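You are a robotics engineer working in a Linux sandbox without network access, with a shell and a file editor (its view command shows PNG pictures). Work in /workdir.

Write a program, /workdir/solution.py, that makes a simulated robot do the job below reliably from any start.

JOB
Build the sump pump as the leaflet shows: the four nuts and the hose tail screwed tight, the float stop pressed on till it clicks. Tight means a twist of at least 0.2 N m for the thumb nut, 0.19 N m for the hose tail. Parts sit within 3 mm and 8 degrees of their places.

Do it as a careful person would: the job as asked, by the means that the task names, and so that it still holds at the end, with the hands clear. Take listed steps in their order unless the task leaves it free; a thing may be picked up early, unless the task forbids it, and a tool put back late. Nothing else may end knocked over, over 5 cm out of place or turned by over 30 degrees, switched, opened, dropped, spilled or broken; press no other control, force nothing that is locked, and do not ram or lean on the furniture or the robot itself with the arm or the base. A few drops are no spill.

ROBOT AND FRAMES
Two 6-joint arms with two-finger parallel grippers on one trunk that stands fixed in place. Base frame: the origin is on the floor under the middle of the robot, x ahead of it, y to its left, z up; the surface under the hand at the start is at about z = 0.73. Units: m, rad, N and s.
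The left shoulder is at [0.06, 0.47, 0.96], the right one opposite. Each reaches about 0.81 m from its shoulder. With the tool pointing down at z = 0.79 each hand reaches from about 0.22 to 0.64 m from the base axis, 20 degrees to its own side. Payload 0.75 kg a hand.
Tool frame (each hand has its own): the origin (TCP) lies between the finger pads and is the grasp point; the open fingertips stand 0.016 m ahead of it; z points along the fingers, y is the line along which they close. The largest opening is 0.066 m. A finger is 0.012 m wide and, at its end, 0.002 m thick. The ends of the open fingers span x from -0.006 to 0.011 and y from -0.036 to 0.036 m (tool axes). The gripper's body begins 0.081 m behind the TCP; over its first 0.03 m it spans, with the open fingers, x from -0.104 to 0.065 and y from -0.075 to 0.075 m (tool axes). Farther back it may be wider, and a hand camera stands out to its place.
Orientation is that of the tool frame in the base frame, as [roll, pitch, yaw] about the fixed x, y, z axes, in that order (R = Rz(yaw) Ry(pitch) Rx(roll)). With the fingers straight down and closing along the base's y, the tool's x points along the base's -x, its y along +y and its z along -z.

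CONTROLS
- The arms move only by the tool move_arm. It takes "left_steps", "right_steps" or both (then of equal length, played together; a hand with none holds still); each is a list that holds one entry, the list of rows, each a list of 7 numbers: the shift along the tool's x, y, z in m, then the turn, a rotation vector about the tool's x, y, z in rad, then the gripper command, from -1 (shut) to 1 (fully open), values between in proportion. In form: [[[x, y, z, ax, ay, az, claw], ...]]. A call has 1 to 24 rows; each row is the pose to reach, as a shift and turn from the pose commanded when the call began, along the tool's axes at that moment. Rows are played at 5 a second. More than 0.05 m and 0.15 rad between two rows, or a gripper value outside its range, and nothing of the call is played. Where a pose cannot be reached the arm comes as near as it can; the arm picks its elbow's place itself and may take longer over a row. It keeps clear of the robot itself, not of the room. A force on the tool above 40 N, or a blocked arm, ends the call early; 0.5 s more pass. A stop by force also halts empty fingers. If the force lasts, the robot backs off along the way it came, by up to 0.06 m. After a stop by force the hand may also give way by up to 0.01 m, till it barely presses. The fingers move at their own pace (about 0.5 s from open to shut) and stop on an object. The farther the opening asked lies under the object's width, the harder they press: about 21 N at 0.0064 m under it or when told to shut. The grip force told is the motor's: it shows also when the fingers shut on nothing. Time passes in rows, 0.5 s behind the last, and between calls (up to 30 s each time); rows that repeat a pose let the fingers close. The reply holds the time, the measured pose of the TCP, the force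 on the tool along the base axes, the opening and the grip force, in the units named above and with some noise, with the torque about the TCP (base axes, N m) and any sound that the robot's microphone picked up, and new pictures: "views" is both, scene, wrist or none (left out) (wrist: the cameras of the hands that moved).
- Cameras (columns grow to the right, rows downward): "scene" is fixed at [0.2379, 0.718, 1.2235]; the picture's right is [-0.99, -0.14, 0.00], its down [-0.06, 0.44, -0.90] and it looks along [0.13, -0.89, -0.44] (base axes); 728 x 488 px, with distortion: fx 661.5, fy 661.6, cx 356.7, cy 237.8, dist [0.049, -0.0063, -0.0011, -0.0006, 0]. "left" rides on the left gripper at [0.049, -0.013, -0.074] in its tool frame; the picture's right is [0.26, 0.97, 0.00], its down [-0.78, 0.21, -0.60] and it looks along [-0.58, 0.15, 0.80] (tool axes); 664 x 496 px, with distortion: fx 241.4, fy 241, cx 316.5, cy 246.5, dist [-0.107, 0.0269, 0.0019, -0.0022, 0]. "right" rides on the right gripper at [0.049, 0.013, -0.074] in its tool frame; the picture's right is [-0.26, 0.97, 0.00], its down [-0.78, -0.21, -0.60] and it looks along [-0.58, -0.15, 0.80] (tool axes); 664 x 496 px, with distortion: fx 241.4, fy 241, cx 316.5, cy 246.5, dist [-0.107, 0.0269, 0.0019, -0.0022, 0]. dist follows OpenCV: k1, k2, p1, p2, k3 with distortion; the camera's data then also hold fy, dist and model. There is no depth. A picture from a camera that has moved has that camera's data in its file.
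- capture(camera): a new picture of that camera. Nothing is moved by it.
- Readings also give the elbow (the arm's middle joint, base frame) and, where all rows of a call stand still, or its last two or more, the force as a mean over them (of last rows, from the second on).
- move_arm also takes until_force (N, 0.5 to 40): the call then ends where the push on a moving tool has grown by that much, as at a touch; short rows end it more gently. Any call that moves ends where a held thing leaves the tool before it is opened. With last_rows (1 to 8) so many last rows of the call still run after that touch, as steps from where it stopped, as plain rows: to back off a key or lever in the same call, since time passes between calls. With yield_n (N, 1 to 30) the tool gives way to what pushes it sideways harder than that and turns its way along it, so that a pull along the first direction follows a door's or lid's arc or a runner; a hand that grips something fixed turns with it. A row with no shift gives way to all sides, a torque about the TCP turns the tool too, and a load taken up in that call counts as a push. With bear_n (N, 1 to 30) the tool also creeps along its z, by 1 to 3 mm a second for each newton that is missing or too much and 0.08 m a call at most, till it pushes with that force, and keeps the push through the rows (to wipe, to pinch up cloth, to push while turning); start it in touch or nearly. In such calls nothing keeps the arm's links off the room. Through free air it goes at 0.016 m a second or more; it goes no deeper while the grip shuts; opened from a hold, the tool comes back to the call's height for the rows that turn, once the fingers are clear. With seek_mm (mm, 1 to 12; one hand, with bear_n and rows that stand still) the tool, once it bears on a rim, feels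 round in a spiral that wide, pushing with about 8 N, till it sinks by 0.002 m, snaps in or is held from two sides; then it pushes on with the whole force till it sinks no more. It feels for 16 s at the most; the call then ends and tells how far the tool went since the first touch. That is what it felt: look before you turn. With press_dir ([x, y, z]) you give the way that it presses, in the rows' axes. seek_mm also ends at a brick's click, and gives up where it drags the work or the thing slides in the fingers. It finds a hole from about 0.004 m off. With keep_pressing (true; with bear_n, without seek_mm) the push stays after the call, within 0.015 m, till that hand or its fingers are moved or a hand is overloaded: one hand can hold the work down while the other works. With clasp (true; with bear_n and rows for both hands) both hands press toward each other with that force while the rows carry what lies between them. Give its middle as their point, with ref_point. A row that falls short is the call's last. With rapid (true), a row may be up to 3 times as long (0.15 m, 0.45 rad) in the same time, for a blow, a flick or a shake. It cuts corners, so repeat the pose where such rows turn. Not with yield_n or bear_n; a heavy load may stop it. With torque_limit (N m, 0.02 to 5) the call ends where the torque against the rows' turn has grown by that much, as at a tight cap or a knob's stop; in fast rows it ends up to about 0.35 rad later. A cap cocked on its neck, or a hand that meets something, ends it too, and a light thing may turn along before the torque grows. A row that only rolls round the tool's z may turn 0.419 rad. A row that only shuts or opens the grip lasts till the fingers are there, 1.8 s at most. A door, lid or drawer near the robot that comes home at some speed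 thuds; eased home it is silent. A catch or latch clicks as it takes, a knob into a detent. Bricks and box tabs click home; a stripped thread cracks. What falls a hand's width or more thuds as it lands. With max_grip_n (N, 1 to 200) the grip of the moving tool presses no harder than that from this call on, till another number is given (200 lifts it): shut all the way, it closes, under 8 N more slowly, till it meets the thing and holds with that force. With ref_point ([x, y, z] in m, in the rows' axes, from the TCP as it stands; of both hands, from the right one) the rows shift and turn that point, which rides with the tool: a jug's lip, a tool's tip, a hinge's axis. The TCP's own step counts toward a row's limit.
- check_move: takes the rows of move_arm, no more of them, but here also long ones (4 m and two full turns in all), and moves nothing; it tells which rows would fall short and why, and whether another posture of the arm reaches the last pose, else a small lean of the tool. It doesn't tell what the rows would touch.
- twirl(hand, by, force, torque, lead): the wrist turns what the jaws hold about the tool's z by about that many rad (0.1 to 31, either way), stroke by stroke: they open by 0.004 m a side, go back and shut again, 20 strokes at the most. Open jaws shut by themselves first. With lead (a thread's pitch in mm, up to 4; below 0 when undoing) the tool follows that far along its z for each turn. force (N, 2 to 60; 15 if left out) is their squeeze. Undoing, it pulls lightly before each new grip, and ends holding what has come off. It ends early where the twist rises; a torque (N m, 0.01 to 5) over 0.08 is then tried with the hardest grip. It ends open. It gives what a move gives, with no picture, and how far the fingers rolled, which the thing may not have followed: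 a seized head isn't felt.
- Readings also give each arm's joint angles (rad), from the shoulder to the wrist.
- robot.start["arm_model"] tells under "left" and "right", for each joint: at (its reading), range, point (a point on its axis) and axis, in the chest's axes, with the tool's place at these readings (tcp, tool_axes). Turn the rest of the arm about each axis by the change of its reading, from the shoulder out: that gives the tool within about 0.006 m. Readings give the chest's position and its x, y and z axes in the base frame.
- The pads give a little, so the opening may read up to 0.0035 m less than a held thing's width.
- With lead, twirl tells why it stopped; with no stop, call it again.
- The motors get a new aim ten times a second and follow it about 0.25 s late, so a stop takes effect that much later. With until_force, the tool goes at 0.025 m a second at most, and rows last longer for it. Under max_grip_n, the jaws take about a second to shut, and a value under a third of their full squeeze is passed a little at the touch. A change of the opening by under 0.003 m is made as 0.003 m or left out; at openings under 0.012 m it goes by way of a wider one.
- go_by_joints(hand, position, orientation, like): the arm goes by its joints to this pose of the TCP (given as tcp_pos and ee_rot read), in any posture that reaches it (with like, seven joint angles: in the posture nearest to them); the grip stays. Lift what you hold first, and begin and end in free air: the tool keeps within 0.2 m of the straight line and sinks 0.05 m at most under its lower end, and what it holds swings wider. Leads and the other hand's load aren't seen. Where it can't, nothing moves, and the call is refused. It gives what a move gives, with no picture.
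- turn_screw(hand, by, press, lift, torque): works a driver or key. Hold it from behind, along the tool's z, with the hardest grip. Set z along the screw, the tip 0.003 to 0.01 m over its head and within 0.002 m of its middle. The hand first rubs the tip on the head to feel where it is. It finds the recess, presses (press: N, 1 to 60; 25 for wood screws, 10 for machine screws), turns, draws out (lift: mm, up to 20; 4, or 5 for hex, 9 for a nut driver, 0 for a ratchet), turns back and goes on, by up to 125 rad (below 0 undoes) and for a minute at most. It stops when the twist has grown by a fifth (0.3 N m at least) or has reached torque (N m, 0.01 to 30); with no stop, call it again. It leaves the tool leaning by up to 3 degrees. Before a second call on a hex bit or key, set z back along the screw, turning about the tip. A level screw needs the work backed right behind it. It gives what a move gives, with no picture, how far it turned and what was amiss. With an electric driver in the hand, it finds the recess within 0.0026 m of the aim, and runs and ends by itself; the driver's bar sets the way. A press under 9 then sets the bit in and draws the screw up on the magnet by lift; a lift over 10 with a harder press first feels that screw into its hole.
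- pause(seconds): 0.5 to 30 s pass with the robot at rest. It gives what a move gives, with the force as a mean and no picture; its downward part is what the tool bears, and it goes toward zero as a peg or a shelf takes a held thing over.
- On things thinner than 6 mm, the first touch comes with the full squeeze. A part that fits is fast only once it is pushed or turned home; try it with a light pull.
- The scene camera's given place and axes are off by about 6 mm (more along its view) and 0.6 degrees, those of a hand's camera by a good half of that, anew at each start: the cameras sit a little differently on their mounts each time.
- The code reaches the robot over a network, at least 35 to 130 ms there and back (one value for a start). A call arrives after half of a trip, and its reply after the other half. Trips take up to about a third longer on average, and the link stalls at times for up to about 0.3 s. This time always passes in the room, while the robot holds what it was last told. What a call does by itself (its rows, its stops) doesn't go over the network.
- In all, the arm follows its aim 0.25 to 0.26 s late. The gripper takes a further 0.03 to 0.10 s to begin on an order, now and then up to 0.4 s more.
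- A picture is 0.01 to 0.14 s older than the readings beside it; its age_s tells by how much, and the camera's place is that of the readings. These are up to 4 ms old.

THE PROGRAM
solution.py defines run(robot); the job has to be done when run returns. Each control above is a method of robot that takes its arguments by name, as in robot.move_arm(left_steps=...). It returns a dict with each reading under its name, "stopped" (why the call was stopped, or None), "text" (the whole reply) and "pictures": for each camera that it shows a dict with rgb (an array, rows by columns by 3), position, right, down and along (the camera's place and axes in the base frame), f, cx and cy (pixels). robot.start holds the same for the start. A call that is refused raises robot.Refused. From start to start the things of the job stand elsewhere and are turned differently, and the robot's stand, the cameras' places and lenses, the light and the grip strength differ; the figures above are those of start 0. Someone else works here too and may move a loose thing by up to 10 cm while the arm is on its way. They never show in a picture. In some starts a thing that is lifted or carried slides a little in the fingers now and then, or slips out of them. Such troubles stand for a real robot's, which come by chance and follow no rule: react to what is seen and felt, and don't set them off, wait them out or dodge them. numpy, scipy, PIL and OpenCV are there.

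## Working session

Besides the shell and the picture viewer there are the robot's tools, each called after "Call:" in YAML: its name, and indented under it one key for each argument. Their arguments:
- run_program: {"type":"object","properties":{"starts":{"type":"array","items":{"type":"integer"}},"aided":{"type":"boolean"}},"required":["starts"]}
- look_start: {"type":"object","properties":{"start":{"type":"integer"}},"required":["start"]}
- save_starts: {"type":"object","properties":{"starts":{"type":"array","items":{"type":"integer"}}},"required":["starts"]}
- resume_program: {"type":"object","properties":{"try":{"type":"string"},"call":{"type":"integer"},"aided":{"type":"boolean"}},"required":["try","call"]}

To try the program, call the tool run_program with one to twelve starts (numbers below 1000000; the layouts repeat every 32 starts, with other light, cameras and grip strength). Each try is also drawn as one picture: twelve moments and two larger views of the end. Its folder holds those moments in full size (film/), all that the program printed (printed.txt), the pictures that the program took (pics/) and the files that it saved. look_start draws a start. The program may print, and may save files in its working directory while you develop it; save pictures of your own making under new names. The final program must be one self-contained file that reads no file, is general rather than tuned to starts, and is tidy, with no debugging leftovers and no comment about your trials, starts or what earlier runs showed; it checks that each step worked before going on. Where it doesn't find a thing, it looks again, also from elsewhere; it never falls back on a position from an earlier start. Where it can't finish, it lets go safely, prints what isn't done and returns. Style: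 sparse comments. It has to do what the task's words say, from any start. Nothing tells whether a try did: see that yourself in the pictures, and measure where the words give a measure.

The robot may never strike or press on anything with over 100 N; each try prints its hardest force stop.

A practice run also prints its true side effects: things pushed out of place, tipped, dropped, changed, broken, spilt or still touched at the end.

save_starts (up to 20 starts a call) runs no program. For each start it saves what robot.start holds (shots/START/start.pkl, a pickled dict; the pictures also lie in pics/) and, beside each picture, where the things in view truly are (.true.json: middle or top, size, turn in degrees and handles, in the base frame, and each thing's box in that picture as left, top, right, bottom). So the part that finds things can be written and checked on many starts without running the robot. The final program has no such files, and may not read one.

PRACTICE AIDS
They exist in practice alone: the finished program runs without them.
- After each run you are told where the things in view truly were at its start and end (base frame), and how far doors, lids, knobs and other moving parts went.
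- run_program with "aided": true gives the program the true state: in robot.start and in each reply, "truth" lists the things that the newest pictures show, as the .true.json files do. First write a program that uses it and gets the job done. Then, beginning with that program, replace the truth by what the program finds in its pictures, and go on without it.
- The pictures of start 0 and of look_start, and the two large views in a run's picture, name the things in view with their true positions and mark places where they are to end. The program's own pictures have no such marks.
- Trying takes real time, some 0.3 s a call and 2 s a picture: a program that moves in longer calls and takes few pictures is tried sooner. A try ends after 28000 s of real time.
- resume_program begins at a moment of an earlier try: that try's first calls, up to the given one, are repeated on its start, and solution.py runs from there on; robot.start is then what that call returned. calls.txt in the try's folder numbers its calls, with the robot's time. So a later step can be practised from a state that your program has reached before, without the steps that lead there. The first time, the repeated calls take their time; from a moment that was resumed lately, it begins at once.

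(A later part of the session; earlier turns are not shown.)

```bash
cd /workdir && awk '/checkpoint 15valve/{f=1} f' runs/040_start5/log.txt | cut -c1-190 | head -80; echo; awk '/checkpoint 15valve/{f=1} f' runs/040_start27/log.txt | cut -c1-190 | head -60
```

```text
[155] checkpoint 15valve call 155 t 253.40 real 423 cpu 21
[160] found hose tail 0.48 [304.,161.6,758.3] 17.91 True 
[160] PLAN hose tail 2.0 relay take left 0.2 at [311.4,161.6,735.5] grasp 0 lean 18 w 41 put left 0.0 at [345.6,2.5,742.] grasp 0 lean 0 w 41
[162]   see hose tail 0.73 125 col 0.87 [2.3,0.9,1.3] [-0.3,-5.1,-0.] 
[165]   see hose tail 0.68 195 col 1.00 [-0.4,-0.4,1.] [-0.1,0.2,0.] 
[168] at [-0.5,0.3,-0.1]
[169] grip 41.10 41.00 32.90
[171]   see hose tail 0.65 261 col 0.96 [0.5,0.4,0.4] [-0.2,-0.3,-0.] 
[171] PLAN hose tail 1.9 relay take - put left 0.0 at [345.6,2.5,742.] grasp 0 lean 0 w 41
[173]   see hose tail 0.59 258 col 0.92 [-0.1,-0.1,0.2] [-0.1,-0.4,0.] 
[176]   lower 1.36 [-0.7,-1.2,0.4] [-0.3, 0.1, 1.4]
[177]   lower -2.64 [-0.3,-1.,0.4] [-1.3, 1.5, 10.6]
[178]   lower -6.64 [2.9,-1.,0.4] [-3.5, 5.9, 7.7]
[183]   see hose tail 0.71 141 col 0.90 [2.8,-0.6,0.2] [-0.6,0.4,0.] 
[183] PLAN hose tail 0.0 direct take right 0.0 at [346.5,-0.3,742.2] grasp 0 lean 1 w 41 put right 0.0 at [451.2,-267.9,812.] grasp 0 lean 0 w 41
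[186]   see hose tail 0.67 141 col 0.99 [-0.5,1.2,-1.3] [0.2,0.2,0.] 
[189]   see hose tail 0.68 204 col 0.98 [-0.2,-0.,1.5] [-0.,-0.1,-0.] 
[192] at [0.9,-0.9,0.4]
[193] grip 41.10 41.00 33.20
[195]   see hose tail 0.61 259 col 0.95 [0.4,-0.7,0.7] [-0.2,-0.2,-0.] 
[195] PLAN hose tail 0.0 direct take - put right 0.0 at [451.2,-267.9,812.] grasp 0 lean 1 w 41
[197]   see hose tail 0.70 260 col 0.99 [-0.1,-0.1,0.1] [-0.3,-0.,-0.] 
[197]   see pump foot 0.65 667 col 0.57 [0.2,-0.3,1.8] [-0.2,0.2,0.1] | err -2.0,0.6,1.8 tilt 0.3/0 yaw -90/-90.0
[197]   see pump casing 0.71 401 col 0.96 [-0.2,-0.1,0.] [0.,-0.,0.5] | err -1.7,0.1,0.8 tilt 0.3/0 yaw -90/-89.0
[200]   see hose tail 0.70 260 col 1.00 [0.,-0.1,-0.] [-0.1,-0.,-0.] 
[200]   see pump foot 0.65 615 col 0.56 [-0.2,0.,-0.3] [-0.,0.1,-0.] | err -2.0,0.7,1.5 tilt 0.3/0 yaw -90/-90.0
[200]   see pump casing 0.71 382 col 0.96 [-0.1,-0.,-0.] [-0.,-0.,0.1] | err -1.7,0.3,0.4 tilt 0.3/0 yaw -90/-89.0
[203]   start [-2.6,0.2,6.6] [0.1,0.7,-0.]
[204]   lower 3.60 [-0.7,0.,3.3] [-0.9, -0.5, 1.3]
[205]   lower 0.60 [-0.1,0.,0.3] [0.5, -0.2, 1.2]
[206]   lower -2.40 [0.1,-0.2,-1.5] [-0.8, -0.2, 3.7]
[207]   lower -4.00 [0.2,-0.4,-1.7] [-1.9, -2.2, 9.6]
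[208]   lower -5.00 [0.2,-0.4,-1.7] [-2.5, -1.9, 9.3]
[209]   see hose tail 0.68 260 col 1.00 [-0.,0.1,0.] [0.1,-0.1,0.] 
[209]   left -1.61 [0.1,-0.3,-1.6] [0.1,0.,0.1]
[214]   see pump foot 0.66 612 col 0.54 [0.,0.1,0.2] [-0.1,-0.,0.] | err -1.8,0.7,1.7 tilt 0.4/0 yaw -90/-90.0
[214]   see hose tail 0.73 204 col 0.98 [-0.3,0.2,-1.1] [0.,0.,0.] 
[214] CHECK hose tail True [-0.3,0.2,-1.1] [0.,0.,0.]
[214] WRENCH right 0.00 -160.43 20.05
[216]   see pump foot 0.69 501 col 0.58 [0.2,-0.8,0.8] [-0.3,-0.4,-0.4] | err -2.6,0.9,0.7 tilt 0.5/0 yaw -90/-90.0
[216]   see pump casing 0.75 319 col 0.96 [0.2,0.,-0.] [-0.,0.,0.1] | err -2.5,0.3,-0.1 tilt 0.5/0 yaw -90/-89.0
[219]   see pump foot 0.68 464 col 0.57 [0.2,0.2,0.2] [0.2,-0.3,0.1] | err -2.6,0.9,0.9 tilt 0.6/0 yaw -90/-90.0
[219]   see pump casing 0.73 288 col 0.97 [-0.,-0.1,-0.] [-0.,0.,-0.] | err -2.5,0.2,0.3 tilt 0.6/0 yaw -90/-89.0
[222]    !! right right hand out of reach, approached as far as the arm can: row 9 (row 9: joint 6 at its end (1 is at the shoulder); short by 0.001 m and 0.122 rad)
[222] TROUBLE the right arm: out of reach
[222] checkpoint trouble222 call 222 t 348.70 real 581 cpu 24
[224] WRENCH right 0.00 -160.43 20.05
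[227]   see pump foot 0.65 491 col 0.58 [-0.8,-0.6,0.9] [-0.,-0.4,0.2] | err -3.2,1.5,0.9 tilt 0.4/0 yaw -90/-90.0
[227]   see pump casing 0.71 323 col 0.97 [-0.,-0.1,-0.] [-0.,0.,-0.3] | err -3.2,-0.1,0.1 tilt 0.4/0 yaw -90/-90.0
[231]   see pump foot 0.64 436 col 0.57 [0.5,0.4,0.2] [0.,-0.,-0.2] | err -2.8,1.0,1.1 tilt 0.4/0 yaw -90/-90.0
[231]   see pump casing 0.73 279 col 0.98 [-0.1,-0.1,-0.] [-0.,0.,-0.2] | err -3.2,-0.6,0.4 tilt 0.4/0 yaw -90/-90.0
[233]    !! right right hand out of reach, approached as far as the arm can: row 9 (row 9: joint 6 at its end (1 is at the shoulder); short by 0.001 m and 0.122 rad)
[233] TROUBLE the right arm: out of reach
[233] checkpoint trouble233 call 233 t 364.50 real 603 cpu 25
[235]    !! right right hand out of reach, approached as far as the arm can: row 4 (row 4: joint 6 at its end (1 is at the shoulder); short by 0.006 m and 0.017 rad)
[235] TROUBLE the right arm: out of reach
[235] checkpoint trouble235 call 235 t 367.00 real 610 cpu 25
[236] WRENCH right 0.00 -160.43 20.05
[239]   see pump foot 0.67 480 col 0.56 [-0.4,0.1,1.1] [0.,-0.4,-0.] | err -2.8,1.3,1.1 tilt 0.4/0 yaw -90/-90.0
[239]   see pump casing 0.71 321 col 0.97 [0.,0.,-0.] [-0.,0.,-0.1] | err -3.2,0.8,0.3 tilt 0.3/0 yaw -91/-90.0
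[242]   see pump foot 0.66 434 col 0.57 [0.5,-0.,0.] [-0.1,-0.,-0.] | err -2.7,0.9,1.1 tilt 0.4/0 yaw -90/-90.0
[242]   see pump casing 0.72 277 col 0.97 [-0.,-0.,-0.] [-0.,0.,-0.] | err -3.3,0.3,0.3 tilt 0.4/0 yaw -91/-90.0
[244]    !! right right hand out of reach, approached as far as the arm can: row 9 (row 9: joint 6 at its end (1 is at the shoulder); short by 0.001 m and 0.122 rad)
[244] TROUBLE the right arm: out of reach
[244] checkpoint trouble244 call 244 t 380.70 real 628 cpu 26
[244] ABORT trouble244

[128] checkpoint 15valve call 128 t 190.10 real 315 cpu 18
[133] found hose tail 0.60 [663.9,253.,762.] 21.07 True 
[133] PLAN hose tail 1.7 direct take left 0.2 at [655.3,252.8,739.6] grasp 48 lean 28 w 41 put left 0.3 at [293.,25.3,809.] grasp 48 lean 49 w 41
[135]   see hose tail 0.55 162 col 1.00 [0.,1.,1.] [0.9,0.,0.] 
[138]   see hose tail 0.43 181 col 1.00 [-1.2,-0.1,-0.] [-1.,6.4,-0.] 
[138] TROUBLE the hose tail is not where it was
[138] checkpoint trouble138 call 138 t 208.80 real 339 cpu 19
[143] found hose tail 0.62 [664.,252.8,761.3] 21.20 True 
[143] PLAN hose tail 1.9 direct take left 0.3 at [655.3,252.4,738.9] grasp 48 lean 28 w 41 put left 0.4 at [293.,25.3,809.] grasp 48 lean 48 w 41
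[145]   see hose tail 0.56 162 col 1.00 [-0.3,1.1,1.5] [1.2,-0.2,0.] 
[148]   see hose tail 0.45 176 col 1.00 [-0.8,0.2,-0.5] [-1.,6.6,0.] 
[148] TROUBLE the hose tail is not where it was
[148] checkpoint trouble148 call 148 t 225.00 real 358 cpu 19
[153] found hose tail 0.59 [663.9,252.8,761.] 21.50 True 
[153] PLAN hose tail 2.2 direct take left 0.7 at [655.1,252.7,738.6] grasp 48 lean 31 w 41 put left 0.4 at [293.,25.3,809.] grasp 48 lean 49 w 41
[155]   see hose tail 0.60 161 col 1.00 [0.2,0.7,2.6] [1.,-1.1,-0.] 
[158]   see hose tail 0.55 228 col 1.00 [0.4,0.8,-0.] [0.4,0.5,0.] 
[161] at [1.2,0.6,0.6]
[162] grip 40.80 41.00 33.10
[164]   see hose tail 0.53 134 col 1.00 [0.2,-0.4,0.3] [-0.8,-1.3,-0.] 
[164] PLAN hose tail 0.7 direct take - put left 0.7 at [293.,25.3,809.] grasp 46 lean 46 w 41
[166]   see hose tail 0.64 134 col 0.99 [0.1,0.5,0.3] [0.6,-1.1,0.1] 
[166]   see pump foot 0.74 900 col 0.35 [-0.8,-0.2,0.6] [-0.,1.4,0.3] | err -0.2,-1.6,1.8 tilt 1.5/1 yaw -175/-175.0
[166]   see pump casing 0.78 707 col 0.97 [-0.,-0.,-0.] [0.,0.,0.1] | err -0.3,-2.0,1.0 tilt 1.5/1 yaw -175/-174.0
[169]   see hose tail 0.63 134 col 0.98 [-0.1,-0.,0.] [0.,0.,-0.] 
[169]   see pump foot 0.74 961 col 0.36 [0.1,-0.,-0.] [-0.1,0.,-0.1] | err -0.3,-1.6,1.7 tilt 1.5/1 yaw -175/-175.0
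[169]   see pump casing 0.77 703 col 0.98 [-0.,0.1,-0.] [0.,0.,0.1] | err -0.3,-2.1,1.0 tilt 1.5/1 yaw -175/-174.0
[172]   start [-0.1,0.9,8.3] [0.1,0.1,0.1]
[173]   lower 5.33 [0.7,1.5,6.7] [1.0, -0.4, 1.4]
[174]   lower 2.33 [1.,1.3,4.3] [0.7, -0.6, 1.1]
[175]   lower -0.67 [0.5,0.4,0.6] [-0.9, 1.5, 2.6]
[176]   lower -3.67 [1.,-0.,0.2] [-3.1, 4.8, 5.5]
[177]   lower -4.00 [0.6,-0.,-0.] [-0.6, 1.7, 3.8]
[178]   lower -5.00 [0.9,0.1,-0.1] [-3.7, 5.9, 7.4]
[179]   see hose tail 0.61 133 col 0.98 [0.1,0.,0.] [0.1,-1.6,0.] 
[179]   left -0.08 [1.,0.1,-0.1] [0.2,-2.2,-0.3]
[184]   see pump foot 0.74 809 col 0.40 [0.4,-0.2,-0.2] [0.1,-0.,0.1] | err -0.7,-1.5,1.5 tilt 1.4/1 yaw -175/-175.0
[184]   see hose tail 0.80 227 col 0.99 [-0.2,-0.3,-0.4] [0.1,-0.2,-0.] 
[184] CHECK hose tail True [-0.2,-0.3,-0.4] [0.1,-0.2,-0.]
[184] WRENCH right 0.00 -160.43 20.05
[187]   see pump foot 0.73 829 col 0.51 [1.8,0.1,-1.2] [0.2,0.9,-0.1] | err -2.2,-1.6,-0.1 tilt 0.9/1 yaw -175/-175.0
[187]   see pump casing 0.78 637 col 0.96 [0.1,-0.2,0.] [-0.,-0.,0.1] | err -1.4,-1.9,-0.5 tilt 0.9/1 yaw -175/-174.0
[190]   see pump foot 0.73 782 col 0.45 [-0.,0.1,-0.1] [-0.1,0.,0.1] | err -2.1,-1.8,-0.2 tilt 1.0/1 yaw -175/-175.0
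[190]   see pump casing 0.76 623 col 0.94 [-0.,0.,0.] [-0.,-0.,-0.1] | err -1.3,-2.2,-0.6 tilt 0.9/1 yaw -175/-174.0
[194]    !! right right hand out of reach, approached as far as the arm can: row 9 (row 9: joint 6 at its end (1 is at the shoulder); short by 0.002 m and 0.14 rad)
[194] TROUBLE the right arm: out of reach
[194] checkpoint trouble194 call 194 t 290.20 real 464 cpu 22
[196]    !! right right hand out of reach, approached as far as the arm can: row 1 (row 1: joint 6 at its end (1 is at the shoulder); short by 0.009 m and 0.017 rad)
[196] TROUBLE the right arm: out of reach
[196] checkpoint trouble196 call 196 t 292.10 real 467 cpu 22
[196] ABORT trouble196
```

```bash
cd /workdir && awk '/checkpoint 14nut/{f=1} f' runs/040_start8/log.txt | cut -c1-190 | head -70; echo; awk '/checkpoint 06motor/{f=1} f' runs/040_start12/log.txt | cut -c1-170 | head -90
```

```text
[101] checkpoint 14nut call 101 t 161.80 real 289 cpu 14
[105] found check valve 0.58 [241.9,122.3,742.2] 78.33 True | err -4.1,0.3,5.2 tilt 78.3/99
[105] PLAN check valve 21.1 relay take left 0.1 at [258.1,125.4,738.8] grasp 90 lean 12 w 10 put left 0.0 at [293.7,187.7,751.7] grasp 90 lean 0 w 10
[108]   see check valve 0.64 45 col 0.96 [4.9,0.7,0.4] [2.2,9.5,0.] | err -5.8,-0.1,-2.3 tilt 87.9/99
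[111]   see check valve 0.63 59 col 0.96 [-0.5,0.1,-0.8] [0.2,1.4,0.] | err -5.0,-0.0,-2.2 tilt 89.2/99
[112] at [-0.2,0.1,-0.3]
[113] grip 8.50 9.60 33.20
[115]   see check valve 0.42 57 col 0.91 [-1.9,0.3,-0.6] [-0.3,0.,0.] | err -3.9,0.2,-1.7 tilt 89.4/98
[115]   see check valve 0.83 51 col 0.97 [-5.9,0.1,0.9] [-0.2,11.,0.] | err -5.2,0.2,-0.9 tilt 100.4/98
[115] PLAN check valve 6.4 relay take - put left 0.1 at [429.9,370.2,751.7] grasp 101 lean 11 w 8
[118]   see check valve 0.79 51 col 0.97 [0.3,0.1,0.1] [-0.1,0.2,-0.] | err -6.9,2.1,0.4 tilt 89.9/88
[120]   lower 4.99 [-4.6,0.3,-0.2] [0.3, -0.5, 0.9]
[121]   lower 0.99 [-0.9,0.2,-0.1] [0.0, 0.6, 3.2]
[122]   lower -3.01 [1.,0.3,0.3] [-0.4, 0.5, 6.6]
[123]   lower -7.01 [3.7,-0.2,1.3] [-0.6, 2.4, 10.2]
[124]   lower -9.00 [3.8,-0.3,1.4] [-3.8, 1.8, 14.7]
[129]   see check valve 0.64 43 col 0.93 [2.2,1.4,-0.6] [0.7,0.7,0.] | err -8.4,0.5,0.3 tilt 90.7/99
[133] found check valve 0.47 [440.7,381.9,757.3] 55.84 True | err -8.3,-0.1,8.3 tilt 55.8/99
[133] PLAN check valve 0.8 direct take left 0.1 at [430.6,372.2,747.8] grasp 5 lean 51 w 10 put left 0.6 at [265.2,-16.4,791.9] grasp 5 lean 5 w 10
[135]   see check valve 0.67 51 col 0.94 [3.9,-1.1,-1.1] [1.2,4.9,0.] | err -5.8,0.3,3.3 tilt 60.8/99
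[138]   see check valve 0.50 80 col 0.90 [0.6,0.8,0.2] [1.9,6.2,0.] | err -5.1,1.4,1.2 tilt 67.0/99
[138] TROUBLE the check valve has been moved
[138] checkpoint trouble138 call 138 t 224.50 real 389 cpu 21
[139] PLAN check valve 1.3 direct take left 0.5 at [432.1,373.2,743.6] grasp 5 lean 62 w 10 put left 0.6 at [265.2,-16.4,791.9] grasp 5 lean 5 w 10
[142]   see check valve 0.59 44 col 0.96 [9.8,2.1,-2.6] [5.2,-3.6,0.] | err -9.2,-2.9,8.2 tilt 70.7/99
[144]   see check valve 0.57 61 col 0.97 [1.3,0.5,0.4] [0.9,-3.5,-0.] | err -8.8,-2.9,8.7 tilt 74.2/99
[145] at [-0.,0.3,0.]
[146] grip 0.00 9.60 26.20
[150] TROUBLE the fingers missed the check valve
[150] checkpoint trouble150 call 150 t 245.90 real 415 cpu 22
[154] inspect failed check valve None
[156] found check valve 0.70 [514.1,435.9,741.1] 86.97 True | err -8.9,0.9,4.1 tilt 87.0/99
[160] found check valve 0.52 [514.7,435.9,743.] 79.56 True | err -8.3,0.9,6.0 tilt 79.6/99
[160] PLAN check valve 3.4 direct take left 1.1 at [530.1,429.9,740.] grasp 36 lean 44 w 10 put left 1.4 at [265.2,-16.4,791.9] grasp 36 lean 36 w 10
[163]   see check valve 0.68 57 col 0.93 [-1.4,-0.3,-0.9] [0.6,6.,0.] | err -7.3,1.0,5.5 tilt 85.6/99
[166]   see check valve 0.72 84 col 0.94 [-0.,-0.,0.6] [0.7,1.2,0.] | err -7.8,1.4,5.2 tilt 86.8/99
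[169] at [1.,-0.3,0.2]
[170] grip 0.00 9.60 24.60
[174] TROUBLE the fingers missed the check valve
[174] checkpoint trouble174 call 174 t 288.80 real 465 cpu 24
[179] found check valve 0.63 [520.9,437.8,749.2] 95.26 True | err -6.1,-0.2,12.2 tilt 95.3/99
[179] PLAN check valve 4.1 direct take left 1.0 at [536.9,432.9,750.8] grasp 48 lean 47 w 10 put left 2.0 at [265.2,-16.4,791.9] grasp 48 lean 48 w 10
[182]   see check valve 0.68 57 col 0.90 [4.8,-1.3,3.5] [0.5,-4.1,-0.] | err -8.7,2.1,8.3 tilt 91.2/99
[185]   see check valve 0.71 84 col 0.91 [2.,0.5,-0.4] [0.7,-3.4,-0.] | err -8.4,1.7,7.3 tilt 87.7/99
[186] at [-0.5,-0.2,-0.2]
[187] grip 0.00 9.60 25.80
[191] TROUBLE the fingers missed the check valve
[191] checkpoint trouble191 call 191 t 322.50 real 504 cpu 26
[191] ABORT trouble191

[159] checkpoint 06motor call 159 t 264.50 real 426 cpu 20
[159] PLAN stud washer 3.9 relay take left 0.1 at [495.8,173.7,749.4] grasp 5 lean 5 w 18 put left 0.0 at [492.8,100.1,836.] grasp 5 lean 5 w 18
[162]   see stud washer 0.81 43 col 0.91 [-0.3,-1.6,-1.3] [0.2,-0.,-0.] | err -4.2,-0.6,-1.9 tilt 0.2/0
[165]   see stud washer 0.76 61 col 0.85 [-0.1,-0.1,0.3] [0.1,-0.4,-0.] | err -4.4,-0.7,-1.6 tilt 0.5/0
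[167] at [0.4,0.3,0.]
[168] grip 16.60 17.80 25.10
[170]   see stud washer 0.65 43 col 0.76 [0.7,0.8,0.] [0.3,1.4,0.] | err -2.4,0.3,-2.6 tilt 1.3/4
[170] PLAN stud washer 3.7 relay take - put left 0.0 at [492.8,100.1,836.] grasp 6 lean 6 w 17
[172]   see stud washer 0.65 42 col 0.81 [0.,-0.1,0.] [0.,-0.,-0.] | err -3.0,-0.5,-1.9 tilt 0.3/3
[172]   see pump foot 0.67 402 col 0.81 [2.,0.,-0.8] [-0.1,-0.2,-0.1] | err -3.2,-0.7,-0.8 tilt 0.3/0 yaw -91/-91.0
[175]   see stud washer 0.65 43 col 0.86 [-0.,0.1,-0.] [0.2,0.3,0.] | err -2.5,-0.3,-2.1 tilt 0.3/3
[175]   see pump foot 0.66 394 col 0.79 [-0.2,-0.,-0.2] [-0.1,0.,-0.] | err -3.1,-0.5,-1.0 tilt 0.3/0 yaw -91/-91.0
[178]   start [0.8,-0.2,14.3] [-0.,-0.1,0.]
[179]   lower 11.32 [0.3,-0.2,11.8] [0.1, 0.0, 1.1]
[180]   lower 8.32 [0.,0.1,9.1] [-1.4, 0.4, 1.3]
[181]   lower 5.32 [0.5,-0.1,5.2] [0.9, 0.2, 0.9]
[182]   lower 2.32 [0.6,0.2,2.8] [0.6, -1.5, 1.0]
[183]   lower 2.00 [0.7,0.2,2.3] [0.7, -0.1, 0.7]
[184]   lower 0.00 [0.6,-0.,0.5] [0.4, -0.8, 2.0]
[185]   see stud washer 0.64 39 col 0.87 [-0.1,0.,0.1] [-0.,-0.1,0.] | err -2.4,-0.8,-1.7 tilt 0.3/3
[185]   left 0.55 [0.5,-0.,0.6] [0.,-0.3,0.]
[190]   see pump foot 0.67 418 col 0.80 [0.2,0.1,0.2] [0.1,-0.1,0.1] | err -3.0,-0.6,-0.8 tilt 0.4/0 yaw -91/-91.0
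[190]   see stud washer 0.64 57 col 0.98 [0.1,0.4,0.8] [-1.1,0.1,0.] | err -2.4,-0.2,-1.5 tilt 1.5/4
[190] CHECK stud washer True [0.1,0.4,0.8] [-1.1,0.1,0.]
[190] PLAN stud washer 2.4 direct take right 0.2 at [493.2,98.6,834.7] grasp 48 lean 48 w 18 put right 1.1 at [536.7,-45.9,807.] grasp 48 lean 48 w 18
[194]   see stud washer 0.74 53 col 0.95 [0.3,0.2,1.9] [-0.8,-1.3,-0.] | err -2.7,-0.1,-0.4 tilt 1.3/4
[197]   see stud washer 0.75 53 col 0.95 [0.1,-0.3,-0.1] [-0.7,-0.7,-0.] | err -2.4,-0.2,-0.4 tilt 2.3/4
[200] at [1.7,1.,1.6]
[201] grip 16.90 17.80 25.20
[203]   see stud washer 0.48 37 col 0.96 [0.3,0.9,0.2] [0.3,1.8,0.1] | err -4.5,0.0,-0.1 tilt 2.9/5
[203]   see stud washer 0.78 34 col 0.96 [0.9,-0.1,-1.3] [0.9,10.8,-0.7] | err -3.4,-0.5,-1.6 tilt 11.3/5
[203] PLAN stud washer 1.4 direct take - put right 1.4 at [536.7,-45.9,807.] grasp 59 lean 59 w 17
[206]   see stud washer 0.75 40 col 0.97 [0.,0.,-0.2] [-1.1,0.6,-0.] | err -2.7,1.1,-0.4 tilt 1.7/5
[206]   see pump foot 0.51 558 col 0.43 [-2.1,-1.7,0.9] [-0.1,0.4,0.9] | err -2.8,2.0,0.9 tilt 0.4/0 yaw -90/-91.0
[209]   see stud washer 0.78 40 col 0.97 [-0.,0.,-0.] [-0.6,0.1,-0.] | err -2.5,1.6,-0.1 tilt 1.1/6
[209]   see pump foot 0.51 568 col 0.36 [0.1,0.2,-0.] [-0.1,-0.,-0.1] | err -2.5,1.9,0.9 tilt 0.5/0 yaw -90/-91.0
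[212]   start [0.5,0.2,16.3] [0.4,-0.,-0.1]
[213]   lower 13.30 [-0.2,0.1,12.3] [-1.0, -0.4, 2.2]
[214]   lower 10.30 [-0.4,-0.7,9.4] [-2.7, -1.6, 2.4]
[215]   lower 7.30 [-0.2,-0.7,9.4] [-4.5, -2.7, 4.3]
[216]   lower 4.70 [-0.1,-0.8,9.4] [-2.2, -2.7, 5.3]
[217]   wiggle 1.50 [-0.5,-0.5,9.4] [-5.4, -2.0, 3.0]
[218]   lower 6.36 [-0.4,-0.7,9.5] [1.3, -0.8, 5.3]
[219]   wiggle 3.00 [0.,-0.6,9.4] [-5.5, -2.0, 3.0]
[220]   lower 6.41 [0.,-0.8,9.5] [1.7, -1.2, 6.2]
[221]   see stud washer 0.75 41 col 0.94 [0.,0.,-0.] [-0.2,0.1,-0.] | err -3.1,1.5,-0.2 tilt 1.4/7
[221]   left 5.47 [0.,-0.8,9.5] [-0.2,-0.7,0.1]
[221] TROUBLE the stud washer does not go in
[221] checkpoint trouble221 call 221 t 359.30 real 634 cpu 32
[222] PLAN stud washer 1.6 direct take - put right 1.6 at [536.2,-45.6,807.3] grasp 59 lean 60 w 17
[224]   see stud washer 0.75 41 col 0.97 [-0.,0.,0.1] [-0.3,-0.1,-0.] | err -2.5,1.7,-0.0 tilt 0.1/6
[224]   see pump foot 0.52 571 col 0.40 [-0.3,0.1,1.2] [-0.2,0.5,-0.] | err -3.3,2.1,1.2 tilt 0.5/0 yaw -90/-91.0
[227]   see stud washer 0.75 41 col 0.97 [-0.,0.,0.] [-0.2,-0.,-0.] | err -2.3,2.1,-0.6 tilt 0.5/6
[227]   see pump foot 0.52 556 col 0.36 [-0.2,-0.,-0.3] [0.,-0.,-0.] | err -3.4,2.3,0.9 tilt 0.5/0 yaw -90/-91.0
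[230]   start [-0.6,-0.7,15.9] [0.2,0.,-0.3]
[231]   lower 12.86 [-0.3,-1.8,15.5] [-1.7, -2.0, 1.0]
[232]   lower 9.86 [-1.,-1.7,13.] [0.5, 0.7, 0.5]
[233]   wiggle 1.50 [-0.6,0.3,11.2] [-5.5, -3.1, 1.7]
[234]   lower 8.23 [-0.5,-0.9,10.8] [0.3, -0.9, 4.8]
[235]   lower 5.23 [-0.3,-1.,10.6] [-2.0, -4.4, 7.7]
[236]   wiggle 1.50 [-0.7,0.8,10.2] [-4.5, -1.2, 1.4]
[237]   lower 7.20 [-0.8,-0.6,9.7] [-3.1, -1.4, 1.2]
[238]   lower 4.70 [-0.1,-0.7,9.6] [-6.3, -4.4, 4.1]
[239]   wiggle 3.00 [-0.7,0.1,9.5] [-2.7, -2.2, 3.7]
[240]   lower 6.53 [-0.6,-0.8,9.7] [-3.1, -2.2, 2.0]
[241]   see stud washer 0.74 42 col 0.97 [0.,-0.,-0.] [0.,0.1,-0.] | err -2.8,1.4,-0.9 tilt 0.7/6
[241]   left 5.71 [-0.6,-0.8,9.7] [-0.6,0.1,0.2]
[241] TROUBLE the stud washer does not go in
[241] checkpoint trouble241 call 241 t 392.40 real 718 cpu 35
[242] PLAN stud washer 1.6 direct take - put right 1.6 at [536.2,-45.3,807.4] grasp 59 lean 60 w 17
[244]   see stud washer 0.75 41 col 0.97 [-0.,-0.,0.] [-0.,-0.1,-0.] | err -2.3,1.1,0.6 tilt 1.0/7
[244]   see pump foot 0.51 560 col 0.43 [-0.,-0.,1.3] [-0.1,0.4,0.] | err -3.5,2.3,1.4 tilt 0.5/0 yaw -90/-90.0
[247]   see stud washer 0.75 41 col 0.97 [-0.,0.,0.] [-0.1,-0.,-0.] | err -2.3,1.1,-0.9 tilt 0.6/7
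[247]   see pump foot 0.51 560 col 0.34 [0.5,0.2,-0.5] [-0.,0.,-0.] | err -3.3,1.8,0.9 tilt 0.5/0 yaw -90/-90.0
[250]   start [0.,-0.,17.6] [0.3,-0.1,-0.]
[251]   lower 14.56 [-0.3,0.9,13.5] [-0.6, -0.7, 0.0]
[252]   lower 11.56 [0.1,0.,11.3] [-5.5, -1.8, 1.7]
[253]   lower 8.56 [-0.1,-0.1,9.6] [-2.9, -1.8, 2.5]
[254]   lower 5.56 [0.4,-0.4,9.7] [-4.9, -1.8, 3.9]
[255]   wiggle 1.50 [-0.5,0.3,9.6] [-5.0, -2.2, 1.8]
[256]   lower 6.64 [-0.1,-0.9,9.7] [-6.4, -4.0, 4.4]
[257]   wiggle 3.00 [-0.2,0.5,9.6] [-4.8, -1.6, 2.7]
[258]   lower 6.63 [0.2,-0.9,9.6] [-0.9, -1.0, 2.7]
[259]   lower 4.70 [0.4,-0.9,9.5] [-6.6, -4.0, 5.4]
[260]   see stud washer 0.74 42 col 0.94 [0.,-0.,-0.1] [0.1,0.1,0.] | err -2.9,1.9,-1.1 tilt 0.8/7
[260]   left 5.47 [0.4,-1.,9.5] [-0.4,-0.2,0.3]
[260] TROUBLE the stud washer does not go in
[260] checkpoint trouble260 call 260 t 420.10 real 808 cpu 38
[260] ABORT trouble260
```

```bash
cd /workdir && cat src/g_find.py src/c_vision.py
```

```text
# ---------------------------------------------------------------- finding parts

SURE = 0.6
SLAB = Shape().block((0, 0), BOARD_HALF / MM - 3, -12, -1)
PITCH_XY = 0.002
GRID = np.stack(np.meshgrid(np.arange(0.12, 0.8, PITCH_XY), np.arange(-0.8, 0.56, PITCH_XY), [BOARD + 0.005],
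                            indexing='ij'), -1)[:, :, 0]


def cells(P):
    """Where points lie in the grid."""
    return np.clip((P[:, :2] - GRID[0, 0, :2]) / PITCH_XY + 0.5, 0, np.subtract(GRID.shape[:2], 1)).astype(np.int32)


def worth(view, P):
    """How well a picture shows points: best from near and from straight above."""
    away = view.T[:3, 3] - P
    return view.sees(P) * unit(away)[:, 2] ** 3 / (away ** 2).sum(1)


class Map:
    """What several pictures show of the bench, seen from above: for each colour its share and its edges."""

    def __init__(self, views):
        P = GRID.reshape(-1, 3)
        self.layers, total = np.zeros((8, len(P), 4), np.float32), np.full(len(P), 1e-3, np.float32)
        for view in views:
            k = np.flatnonzero(np.linalg.norm(P - view.T[:3, 3], axis=1) < 2 * (view.T[2, 3] - BOARD))
            uv, w = view.project(P[k]), worth(view, P[k]) ** 2
            x, y = ((view.project(P[k] + a * 1e-4) - uv) @ [1, 1j] for a in (X, Y))
            edge, paint = view.pick(view.field, uv), view.pick(view.paint, uv)
            normal = np.sqrt(edge).conj()
            turned = abs(edge) * np.exp(2j * np.arctan2((normal * y).real, (normal * x).real))
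            total[k] += w
            for bit, layer in enumerate(self.layers):
                m = (paint >> bit) % 2 > 0
                layer[k[m]] += np.c_[w, w * abs(edge), w * turned.real, w * turned.imag][m]
        self.layers = (self.layers / total[:, None]).reshape(8, *GRID.shape[:2], 4)
        self.seen = total.reshape(GRID.shape[:2]) > 0.05

    def layer(self, paint):
        return sum(layer for bit, layer in enumerate(self.layers) if paint >> bit & 1)

    def board(self):
        """The pose of the wooden board."""
        wood = self.layer(WOOD)[..., 0] * self.seen - 0.5 * self.seen
        u, v = np.meshgrid(np.arange(-120, 121), np.arange(-230, 231), indexing='ij')
        options = []
        for yaw in np.arange(-10, 10.1, 0.7) * DEG:
            out = np.maximum(abs(u * np.cos(yaw) + v * np.sin(yaw)) - BOARD_HALF[0] / PITCH_XY,
                             abs(v * np.cos(yaw) - u * np.sin(yaw)) - BOARD_HALF[1] / PITCH_XY) - 0.5
            kernel = np.clip(-out, -1, 1) * (abs(out) < 12)
            match = cv2.filter2D(wood, -1, kernel.astype(np.float32), borderType=cv2.BORDER_CONSTANT)
            x, y, _ = GRID.reshape(-1, 3)[match.argmax()]
            options.append((match.max(), pose(rot(Z * yaw), (x, y, BOARD))))
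        return max(options, key=lambda o: o[0])[1]

    def spots(self, kind, allowed):
        """Where edges that border on a part's colour run every way, the likeliest place first."""
        r = int(min(kind.radius + 0.003, 0.04) / PITCH_XY)
        disc = cv2.getStructuringElement(cv2.MORPH_ELLIPSE, (2 * r + 1, 2 * r + 1)) / np.float32(np.pi * r * r)
        layer = cv2.GaussianBlur(self.layer(kind.paint) * allowed[..., None], (0, 0), 1 + r / 6)
        share, amount, c, s = cv2.split(cv2.filter2D(layer, -1, disc))
        cue = (amount - np.hypot(c, s)) * (1 if kind.round else share) * allowed
        peaks = (cue == ndimage.maximum_filter(cue, r + 3)) & (cue > max(0.002, 0.1 * cue.max()))
        return GRID[peaks][np.argsort(-cue[peaks])]


def sweep(views, kind, shape, T, reach, others, plane=(X, Y)):
    """Slide a part along a plane to where it matches edges and colours best: its score, and its pose in each view.

    The first view leads; the others may disagree with it by some millimetres.
    """
    n = int(min(reach / 0.0016, 13))
    u = np.linspace(-reach, reach, 2 * n + 1)
    moves = np.stack(np.meshgrid(u, u), -1).reshape(-1, 2) @ plane
    middle, skin = apply(T, kind.shape.middle), kind.shape.skin()
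    skin = apply(T, skin[::len(skin) // 24 + 1])
    scores = []
    for view in views:
        line = Outline(view, shape, T, others, np.clip(kind.radius / 0.005, 4, 12))
        field = view.pick(view.field, line.uv[:, None] + moves @ T[:3, :3] @ line.slope.transpose(0, 2, 1))
        edges = (line.weight * (line.normal @ [1, -1j]) ** 2 @ field).real
        slide = view.project(middle + moves) - view.project(middle)
        colours = view.pick(view.paint, view.project(skin[view.sees(skin, others)])[:, None] + slide) & kind.paint > 0
        scores.append(edges * (0.3 + colours.sum(0) / (len(colours) + 1)) - 0.15 * line.weight.sum())
    size = 2 * int(0.006 * n / reach) + 1
    total = scores[0] + sum(ndimage.maximum_filter(s.reshape(len(u), -1), size).ravel() for s in scores[1:])
    near = abs(moves - moves[total.argmax()]).max(1) < 0.0061
    return total.max(), [shift(moves[np.where(near, s, -np.inf).argmax()]) @ T for s in scores]


def attitudes(kind, tipped):
    """The ways a part may be turned as it rests."""
    if not kind.round:
        return [rot(Z * a * DEG) for a in range(0, 90 if kind is MOTOR else 360, 6)]
    if not tipped:
        return [np.eye(3)]
    leans = (18, 8), (35, 12), (55, 12), (90, 20), (180, 1 - kind.two_way)
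    return [rot(rot(Z * 2 * np.pi * k / n) @ X * tilt * DEG) for tilt, n in leans for k in range(n)]


def colour_share(view, kind, T, others):
    skin = apply(T, kind.shape.skin())
    match = view.pick(view.paint, view.project(skin[view.sees(skin, others)])) & kind.paint > 0
    return match.sum() / (len(match) + 1)


def resting(kind, R, point, floor):
    centre = kind.shape.middle if kind.round else 0 * Z
    return pose(R, [*(point - R @ centre)[:2], floor - (kind.shape.skin() @ R[2]).min()])


def occluders(views, kind, point, bodies):
    """The bodies that may hide something of a part near a point."""
    def between(eye, shape, T):
        lo, hi = shape.bounds()
        c = apply(T, (lo + hi) / 2)
        u = np.clip((c - eye) @ (point - eye) / norm(point - eye) ** 2, 0, 1)
        return norm(eye + u * (point - eye) - c) < norm(hi - lo) / 2 + 1.2 * kind.radius + kind.height / 2
    return [body for body in bodies if any(between(v.T[:3, 3], *body) for v in views)]


def beyond(board, P):
    """How far points lie outside the board's outline."""
    return (abs(apply(inv(board), P)[..., :2]) - BOARD_HALF).max(-1)


def best_views(views, point, radius, number):
    around = point + 0.7 * radius * np.vstack([X, -X, Y, -Y])
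    worths = np.array([worth(v, around).mean() for v in views])
    return [views[k] for k in np.argsort(-worths)[:number] if worths[k] > 0.12 * worths.max()]


class Match:
    """A part's pose as found: score is the mean support of its edges, gain how much of the pictures it explains."""

    def __init__(self, kind, T, score, gain, racked):
        self.T, self.score, self.gain, self.racked = T, score, gain, racked
        self.middle = apply(T, kind.shape.middle)


def match(views, kind, point, board, bodies, reach, tipped=False, racked=False):
    """The pose near a point that explains the pictures best, or None."""
    views, out = best_views(views, point, kind.radius, 3), beyond(board, point)
    others = occluders(views, kind, point, bodies)
    edge = abs(out) < 0.6 * kind.radius + 0.01
    floors = [TABLE, BOARD] if edge and kind.round else [TABLE if out > 0.015 else BOARD]
    if any(shape is FOOT.shape and shape.distance(apply(inv(T), [[*point[:2], PLATE - 0.006]]))[0] < 0
           for shape, T in others) and kind.round:
        floors = [PLATE]
    rests = [resting(kind, R, point, floor) for R in attitudes(kind, tipped)
             for floor in floors[:1 if 0.1 < R[2, 2] < 0.999 else 2]]
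    if racked:
        rests = [resting(kind, np.eye(3), point, BOARD + kind.rack[0])]
    shape, screens = kind.racked if racked else kind.shape, others + [(SLAB, board)] * int(out > 0)
    options = sorted((sweep(views, kind, shape, T, reach, screens) for T in rests if views), key=lambda o: -o[0])
    best, lean = None, 0.1 if tipped or (edge and not kind.round) else 0.015
    for _, poses in [o for o in options[:4] if o[0] > max(0.7 * options[0][0], 0)]:
        sigma = [0.002] * 3 + [lean, lean, 0.01 if kind.round else 0.1]
        fits = [fit(views[:1], shape, poses[0], sigma, (2.5, 1.5, 1) if kind.round else (6, 4, 2.5, 1.5, 1), None, screens)]
        T = fits[0].T
        fits += [fit([v], shape, P @ inv(poses[0]) @ T, [0.002] * 3 + [0.02] * 3, (2, 1.5, 1), None, screens)
                 for v, P in zip(views[1:], poses[1:])]
        count = sum(f.count + 1 for f in fits)
        score = sum(f.count * f.score * min(1, 0.4 + colour_share(v, kind, f.T, screens))
                    for f, v in zip(fits, views)) / count
        gain = count * (score - 0.3 - tipped * (0.02 if T[2, 2] > -0.5 else 0.06))
        if score > 0.3 and (best is None or gain > best.gain) and clearance(skin_balls(kind.shape, T), others) > -0.006:
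            best = Match(kind, T, score, gain, racked)
    return best


def find(views, chart, board, kind, number, bodies, racked, strayed=False):
    """Matches for parts of a kind that are not among the bodies, the best first; it stops at so many sure ones."""
    local = apply(inv(board), GRID)
    allowed = (beyond(board, GRID) < (0.15 if strayed else 0.065)) & (local[..., 0] > -BOARD_HALF[0] - 0.062)
    allowed &= (local[..., 0] < BOARD_HALF[0] + 0.008) | (abs(local[..., 1]) > 0.25)
    for shape, T in bodies:
        lo, hi = shape.bounds()
        near = np.linalg.norm(GRID - apply(T, (lo + hi) / 2), axis=-1) < norm(hi - lo) / 2 + 0.01
        for height in (0.014,) if strayed else (0, 0.008):
            allowed[near] &= shape.distance(apply(inv(T), GRID[near] + Z * height)) > 0.005
    found, reach = [], max(0.008 + 0.25 * kind.radius + 0.15 * kind.height, 0.02 * (kind in (SHAFT, SCREEN)))

    def apart(point, matches):
        return all(norm((point - m.middle)[:2]) > max(kind.radius, 0.014) for m in matches)

    def sure():
        return [m for m in found if m.score > SURE]

    def attempt(point, tipped=False):
        new = match(views, kind, point, board, bodies, reach, tipped, racked)
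        options = sorted(found + [new] * bool(new), key=lambda m: -m.gain)
        found.clear()
        for m in options:
            if apart(m.middle, found):
                found.append(m)

    def tile(point):
        near = best_views(views, point, kind.radius, 2)
        T = resting(kind, np.eye(3), point, BOARD + (kind.rack[0] if racked else 0))
        shape = kind.racked if racked else kind.shape
        return sweep(near, kind, shape, T, reach, occluders(near, kind, point, bodies)) if near else (0, [T])

    points = []
    for spot in chart.spots(kind, allowed)[:3 * number + 5]:
        eye = max(views, key=lambda v: worth(v, spot[None])[0]).T[:3, 3]
        points.append(spot + (eye - spot) * min(kind.height * 0.7, 0.05 if kind is SHAFT else 0.01) / (eye[2] - spot[2]))
        if len(sure()) < number and apart(points[-1], sure()):
            attempt(points[-1])
    if len(sure()) < number and kind in (SHAFT, SCREEN):
        tiles = GRID[::17, ::17][(allowed & chart.seen & (beyond(board, GRID) < 0.015))[::17, ::17]]
        for _, poses in sorted(map(tile, tiles), key=lambda t: -t[0])[:3]:
            attempt(poses[0][:3, 3])
    for rank, point in enumerate(points if kind.round and not racked else []):
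        edgy = beyond(board, point) > -0.6 * kind.radius - 0.005 and not apart(point, found[:number])
        if edgy or (len(sure()) < number and apart(point, sure()) and rank < 2 * number + 2):
            attempt(point, tipped=True)
    return sorted(found, key=lambda m: -m.score)


def label_proof(view, T, bodies):
    """How much a picture speaks for the motor's blue label lying where this pose has it."""
    a, z = (g.ravel() for g in np.meshgrid(np.linspace(-125, -55, 12) * DEG, np.linspace(0.024, 0.047, 6)))
    normal = np.c_[np.cos(a), np.sin(a), 0 * a]
    P = apply(T, normal * 0.0292 + np.outer(z, Z))
    facing = (unit(view.T[:3, 3] - P) * (normal @ T[:3, :3].T)).sum(1)
    blue = view.pick(view.paint, view.project(P)) & BLUE > 0
    return (view.sees(P, bodies) * np.clip(2 * facing - 0.4, 0, 1)) @ (blue - 0.25)


# ---------------------------------------------------------------- pictures

WOOD, BLUE, GREEN, RED, YELLOW, GLARE, GREY, DARK = (1 << k for k in range(8))


def chroma(rgb):
    """Logarithms of red over green, of green and of blue over green."""
    tone = np.log(rgb + np.float32(4))
    return tone - tone[..., 1:2] * np.float32([1, 0, 1])


def paints(rgb, wood):
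    """The colour classes of pixels, one bit each, judged against the wood as that camera shows it."""
    red, light, blue = np.moveaxis(chroma(rgb) - wood, -1, 0)
    grey = (abs(red + 0.18) < 0.13) & (abs(blue - 0.27) < 0.17)
    classes = ((abs(red) < 0.1) & (abs(blue) < 0.12), (blue > 0.48) & (red < -0.25), (red < -0.42) & (blue < 0.4),
               red > 0.33, (blue < -0.2) & (abs(red) < 0.3), (light > 0.45) & (red < -0.09) & (blue < 0.22), grey,
               grey & (light < -0.45))
    return sum(c.astype(np.uint8) << k for k, c in enumerate(classes))


def edge_field(rgb):
    """Edges as complex numbers: their size is up to 1, their angle twice that of the edge's normal."""
    tone = np.log(rgb + np.float32(30))
    tone = 2 * tone - tone.mean(-1, keepdims=True)
    gx, gy = (cv2.Sobel(tone, -1, *d, scale=1 / 8) for d in ((1, 0), (0, 1)))
    field = (gx * gx - gy * gy).mean(-1) + 2j * (gx * gy).mean(-1)
    return field / (cv2.dilate(abs(field), np.ones((3, 3))) + 0.022 ** 2)


class View:
    """A picture, the pose of its camera and, for each pixel, how far it sees before it meets the hand."""

    def __init__(self, pic, T=None):
        self.tone = cv2.GaussianBlur(np.asarray(pic['rgb']).astype(np.uint16) * 64, (0, 0), 0.6)
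        self.rgb = np.asarray(pic['rgb'])  #D
        self.number = pic.get('number')  #D
        self.f = np.array([pic['f'], pic.get('fy', pic['f'])])
        self.c = np.array([pic['cx'], pic['cy']])
        self.dist = np.array(pic.get('dist', [0.0] * 5), float)
        u, _, v = np.linalg.svd(np.array([pic['right'], pic['down'], pic['along']], float).T)
        self.T = pose(u @ v, pic['position']) if T is None else T
        self.size = np.array(self.tone.shape[1::-1])
        self.free = np.full(self.tone.shape[:2], 9.0, np.float16)

    def paint(self):
        bits = paints(self.tone / np.float32(64), self.arm.wood)
        return bits | np.roll(bits, 1, 0) | np.roll(bits, -1, 0) | np.roll(bits, 1, 1) | np.roll(bits, -1, 1)

    def field(self):
        return ndimage.gaussian_filter(edge_field(self.tone / np.float32(64)), 0.9) * (self.free > 1)

    def pick(self, image, uv):
        k = np.clip(uv + 0.5, 0, self.size - 1).astype(int)
        return image[k[..., 1], k[..., 0]]

    def lens(self, Q):
        z = np.maximum(Q[..., 2], 1e-4)
        x, y = np.clip(Q[..., 0] / z, -4, 4), np.clip(Q[..., 1] / z, -4, 4)
        k1, k2, p1, p2 = self.dist[:4]
        r2 = x * x + y * y
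        s = 1 + r2 * (k1 + k2 * r2)
        return np.stack([x * s + 2 * p1 * x * y + p2 * (r2 + 2 * x * x),
                         y * s + 2 * p2 * x * y + p1 * (r2 + 2 * y * y)], -1) * self.f + self.c

    def project(self, P):
        return self.lens(apply(inv(self.T), P))

    def rays(self, uv):
        K = np.array([[self.f[0], 0, self.c[0]], [0, self.f[1], self.c[1]], [0, 0, 1]])
        n = cv2.undistortPointsIter(np.asarray(uv, float).reshape(-1, 1, 2), K, self.dist, None, None, (3, 30, 1e-6))
        return unit(np.c_[n[:, 0], np.ones(len(n))]) @ self.T[:3, :3].T

    def at_height(self, uv, z):
        r, eye = self.rays(uv), self.T[:3, 3]
        return eye + r * (z - eye[2]) / np.minimum(r[:, 2:], -1e-3)

    def shows(self, uv, margin=3, depth=1.0):
        inside = ((uv >= margin) & (uv < self.size - 1 - margin)).all(-1)
        return inside & (self.pick(self.free, uv) > depth)

    def sees(self, P, bodies=()):
        """Which points show in the picture, hidden neither by the hand nor by the bodies."""
        Q = apply(inv(self.T), P)
        ok = self.shows(self.lens(Q), 3, Q[:, 2]) & (Q[:, 2] > 0.01)
        for shape, T in bodies:
            ok[ok] = ~shape.hides(apply(inv(T), self.T[:3, 3]), apply(inv(T), P[ok]))
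        return ok

    def colours(self, uv):
        flat = np.asarray(uv, np.float32).reshape(-1, 2)
        grid = np.resize(flat, (len(flat) // 512 + 1, 512, 2))
        out = cv2.remap(self.tone, grid, None, cv2.INTER_LINEAR, borderMode=cv2.BORDER_REPLICATE)
        return out.reshape(-1, 3)[:len(flat)].reshape(*np.shape(uv)[:-1], 3) / np.float32(64)


class Outline:
    """The visible edge points of a shape at a pose, and how they move across themselves as the pose changes."""

    def __init__(self, view, shape, T, others=(), spacing=3.0):
        C = inv(view.T) @ T
        eye = inv(C)[:3, 3]
        P, tangent, weight = shape.outline(eye, spacing * norm(eye - shape.middle) / view.f[0])
        ok = view.sees(apply(T, P), [(shape, T), *others])
        self.index = np.flatnonzero(ok)  #D
        self.P, self.weight, self.Q = P[ok], weight[ok], apply(C, P[ok])
        self.uv = view.lens(self.Q)
        self.slope = slope = np.stack([view.lens(self.Q + 1e-5 * a) - self.uv for a in C[:3, :3].T], -1) / 1e-5
        self.along = unit(np.einsum('nij,nj->ni', slope, tangent[ok]))
        self.normal = self.along[:, ::-1] * [1, -1]
        g = np.einsum('ni,nij->nj', self.normal, slope)
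        self.J = np.c_[g, np.cross(self.P, g)]


class Edges(Outline):
    """An outline with the picture's edge strength across each of its points."""

    def __init__(self, view, shape, T, reach, others=()):
        super().__init__(view, shape, T, others)
        self.d = np.arange(-reach, reach + 0.1, 0.5)
        across = np.r_[self.d[0] - [1, 0.5], self.d, self.d[-1] + [0.5, 1]]
        grid = (self.uv[:, None, None] + across[:, None, None] * self.normal[:, None, None]
                + np.array([-2.0, -1, 0, 1, 2])[:, None] * self.along[:, None, None])
        tone = view.colours(grid).mean(2) + 45
        tone /= tone.mean(1, keepdims=True)
        change = (tone[:, 4:] - tone[:, :-4] + 2 * (tone[:, 3:-1] - tone[:, 1:-3])) / 4
        grey = change.mean(-1)
        S = np.sqrt(grey ** 2 + 4 * ((change - grey[..., None]) ** 2).mean(-1))
        S *= view.shows(grid[:, 2:-2, 2], 1, self.Q[:, 2:])
        lo, mid, hi = S[:, :-2], S[:, 1:-1], S[:, 2:]
        contrast = mid / tone[:, 3:-3].mean(-1)
        self.peak = ((mid > lo) & (mid >= hi) & (lo > 0) & (hi > 0)) * contrast ** 2 / (contrast ** 2 + 0.03 ** 2)
        self.peak *= np.sqrt(mid / (ndimage.maximum_filter1d(S, 13, axis=1)[:, 1:-1] + 1e-9))
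        self.where = self.d[1:-1] + 0.25 * (hi - lo) / np.maximum(2 * mid - lo - hi, 1e-9) * (self.peak > 0)

    def match(self, expected, spread):
        """Where each point's edge probably lies, and how sure that is."""
        p = self.peak * np.exp(-0.5 * ((self.where - expected[:, None]) / spread) ** 2)
        s = p.sum(1)
        return (p * self.where).sum(1) / (s + 1e-9), s / (s + 0.15)

    def support(self, tolerance=0.8):
        if not len(self.P):
            return np.zeros(0)
        return (self.peak * np.exp(-0.5 * (self.where / tolerance) ** 2)).max(1)


class Fit:
    """A pose found in pictures: score is the mean support of its edges, count their number, cov its covariance."""

    def __init__(self, T, score, count, cov):
        self.T, self.score, self.count, self.cov = T, score, count, cov
        self.p, self.axis = T[:3, 3], T[:3, 2]


def fit(views, shape, T, sigma, spreads=(4, 2, 1), prior=None, others=()):
    """Lay a shape on the pictures' edges. sigma (six values or a covariance): how far it may stray from the prior."""
    prior = T if prior is None else prior
    sigma = np.asarray(sigma, float)
    info = np.diag(sigma ** -2.0) if sigma.ndim == 1 else np.linalg.inv(sigma)
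    H = info
    for spread in spreads:
        edges = [e for e in (Edges(v, shape, T, int(2.5 * spread + 2), others) for v in views) if len(e.P)]
        if not edges:
            break
        x, off = np.zeros(6), gap(prior, T)
        for s in spread * np.array([1, 1, 0.85, 0.7, 0.6]):
            H, b = info.copy(), -info @ off
            for e in edges:
                d, sure = e.match(e.J @ x, s)
                w = e.weight * sure / (1 + s * s)
                H += e.J.T @ (e.J * w[:, None])
                b += e.J.T @ (w * d)
            x = np.linalg.solve(H, b)
        T = T @ step(x)
    edges = [Edges(v, shape, T, 4, others) for v in views]
    count = sum(e.weight.sum() for e in edges)
    return Fit(T, sum(e.weight @ e.support() for e in edges) / (count + 4), count, np.linalg.inv(H))
```

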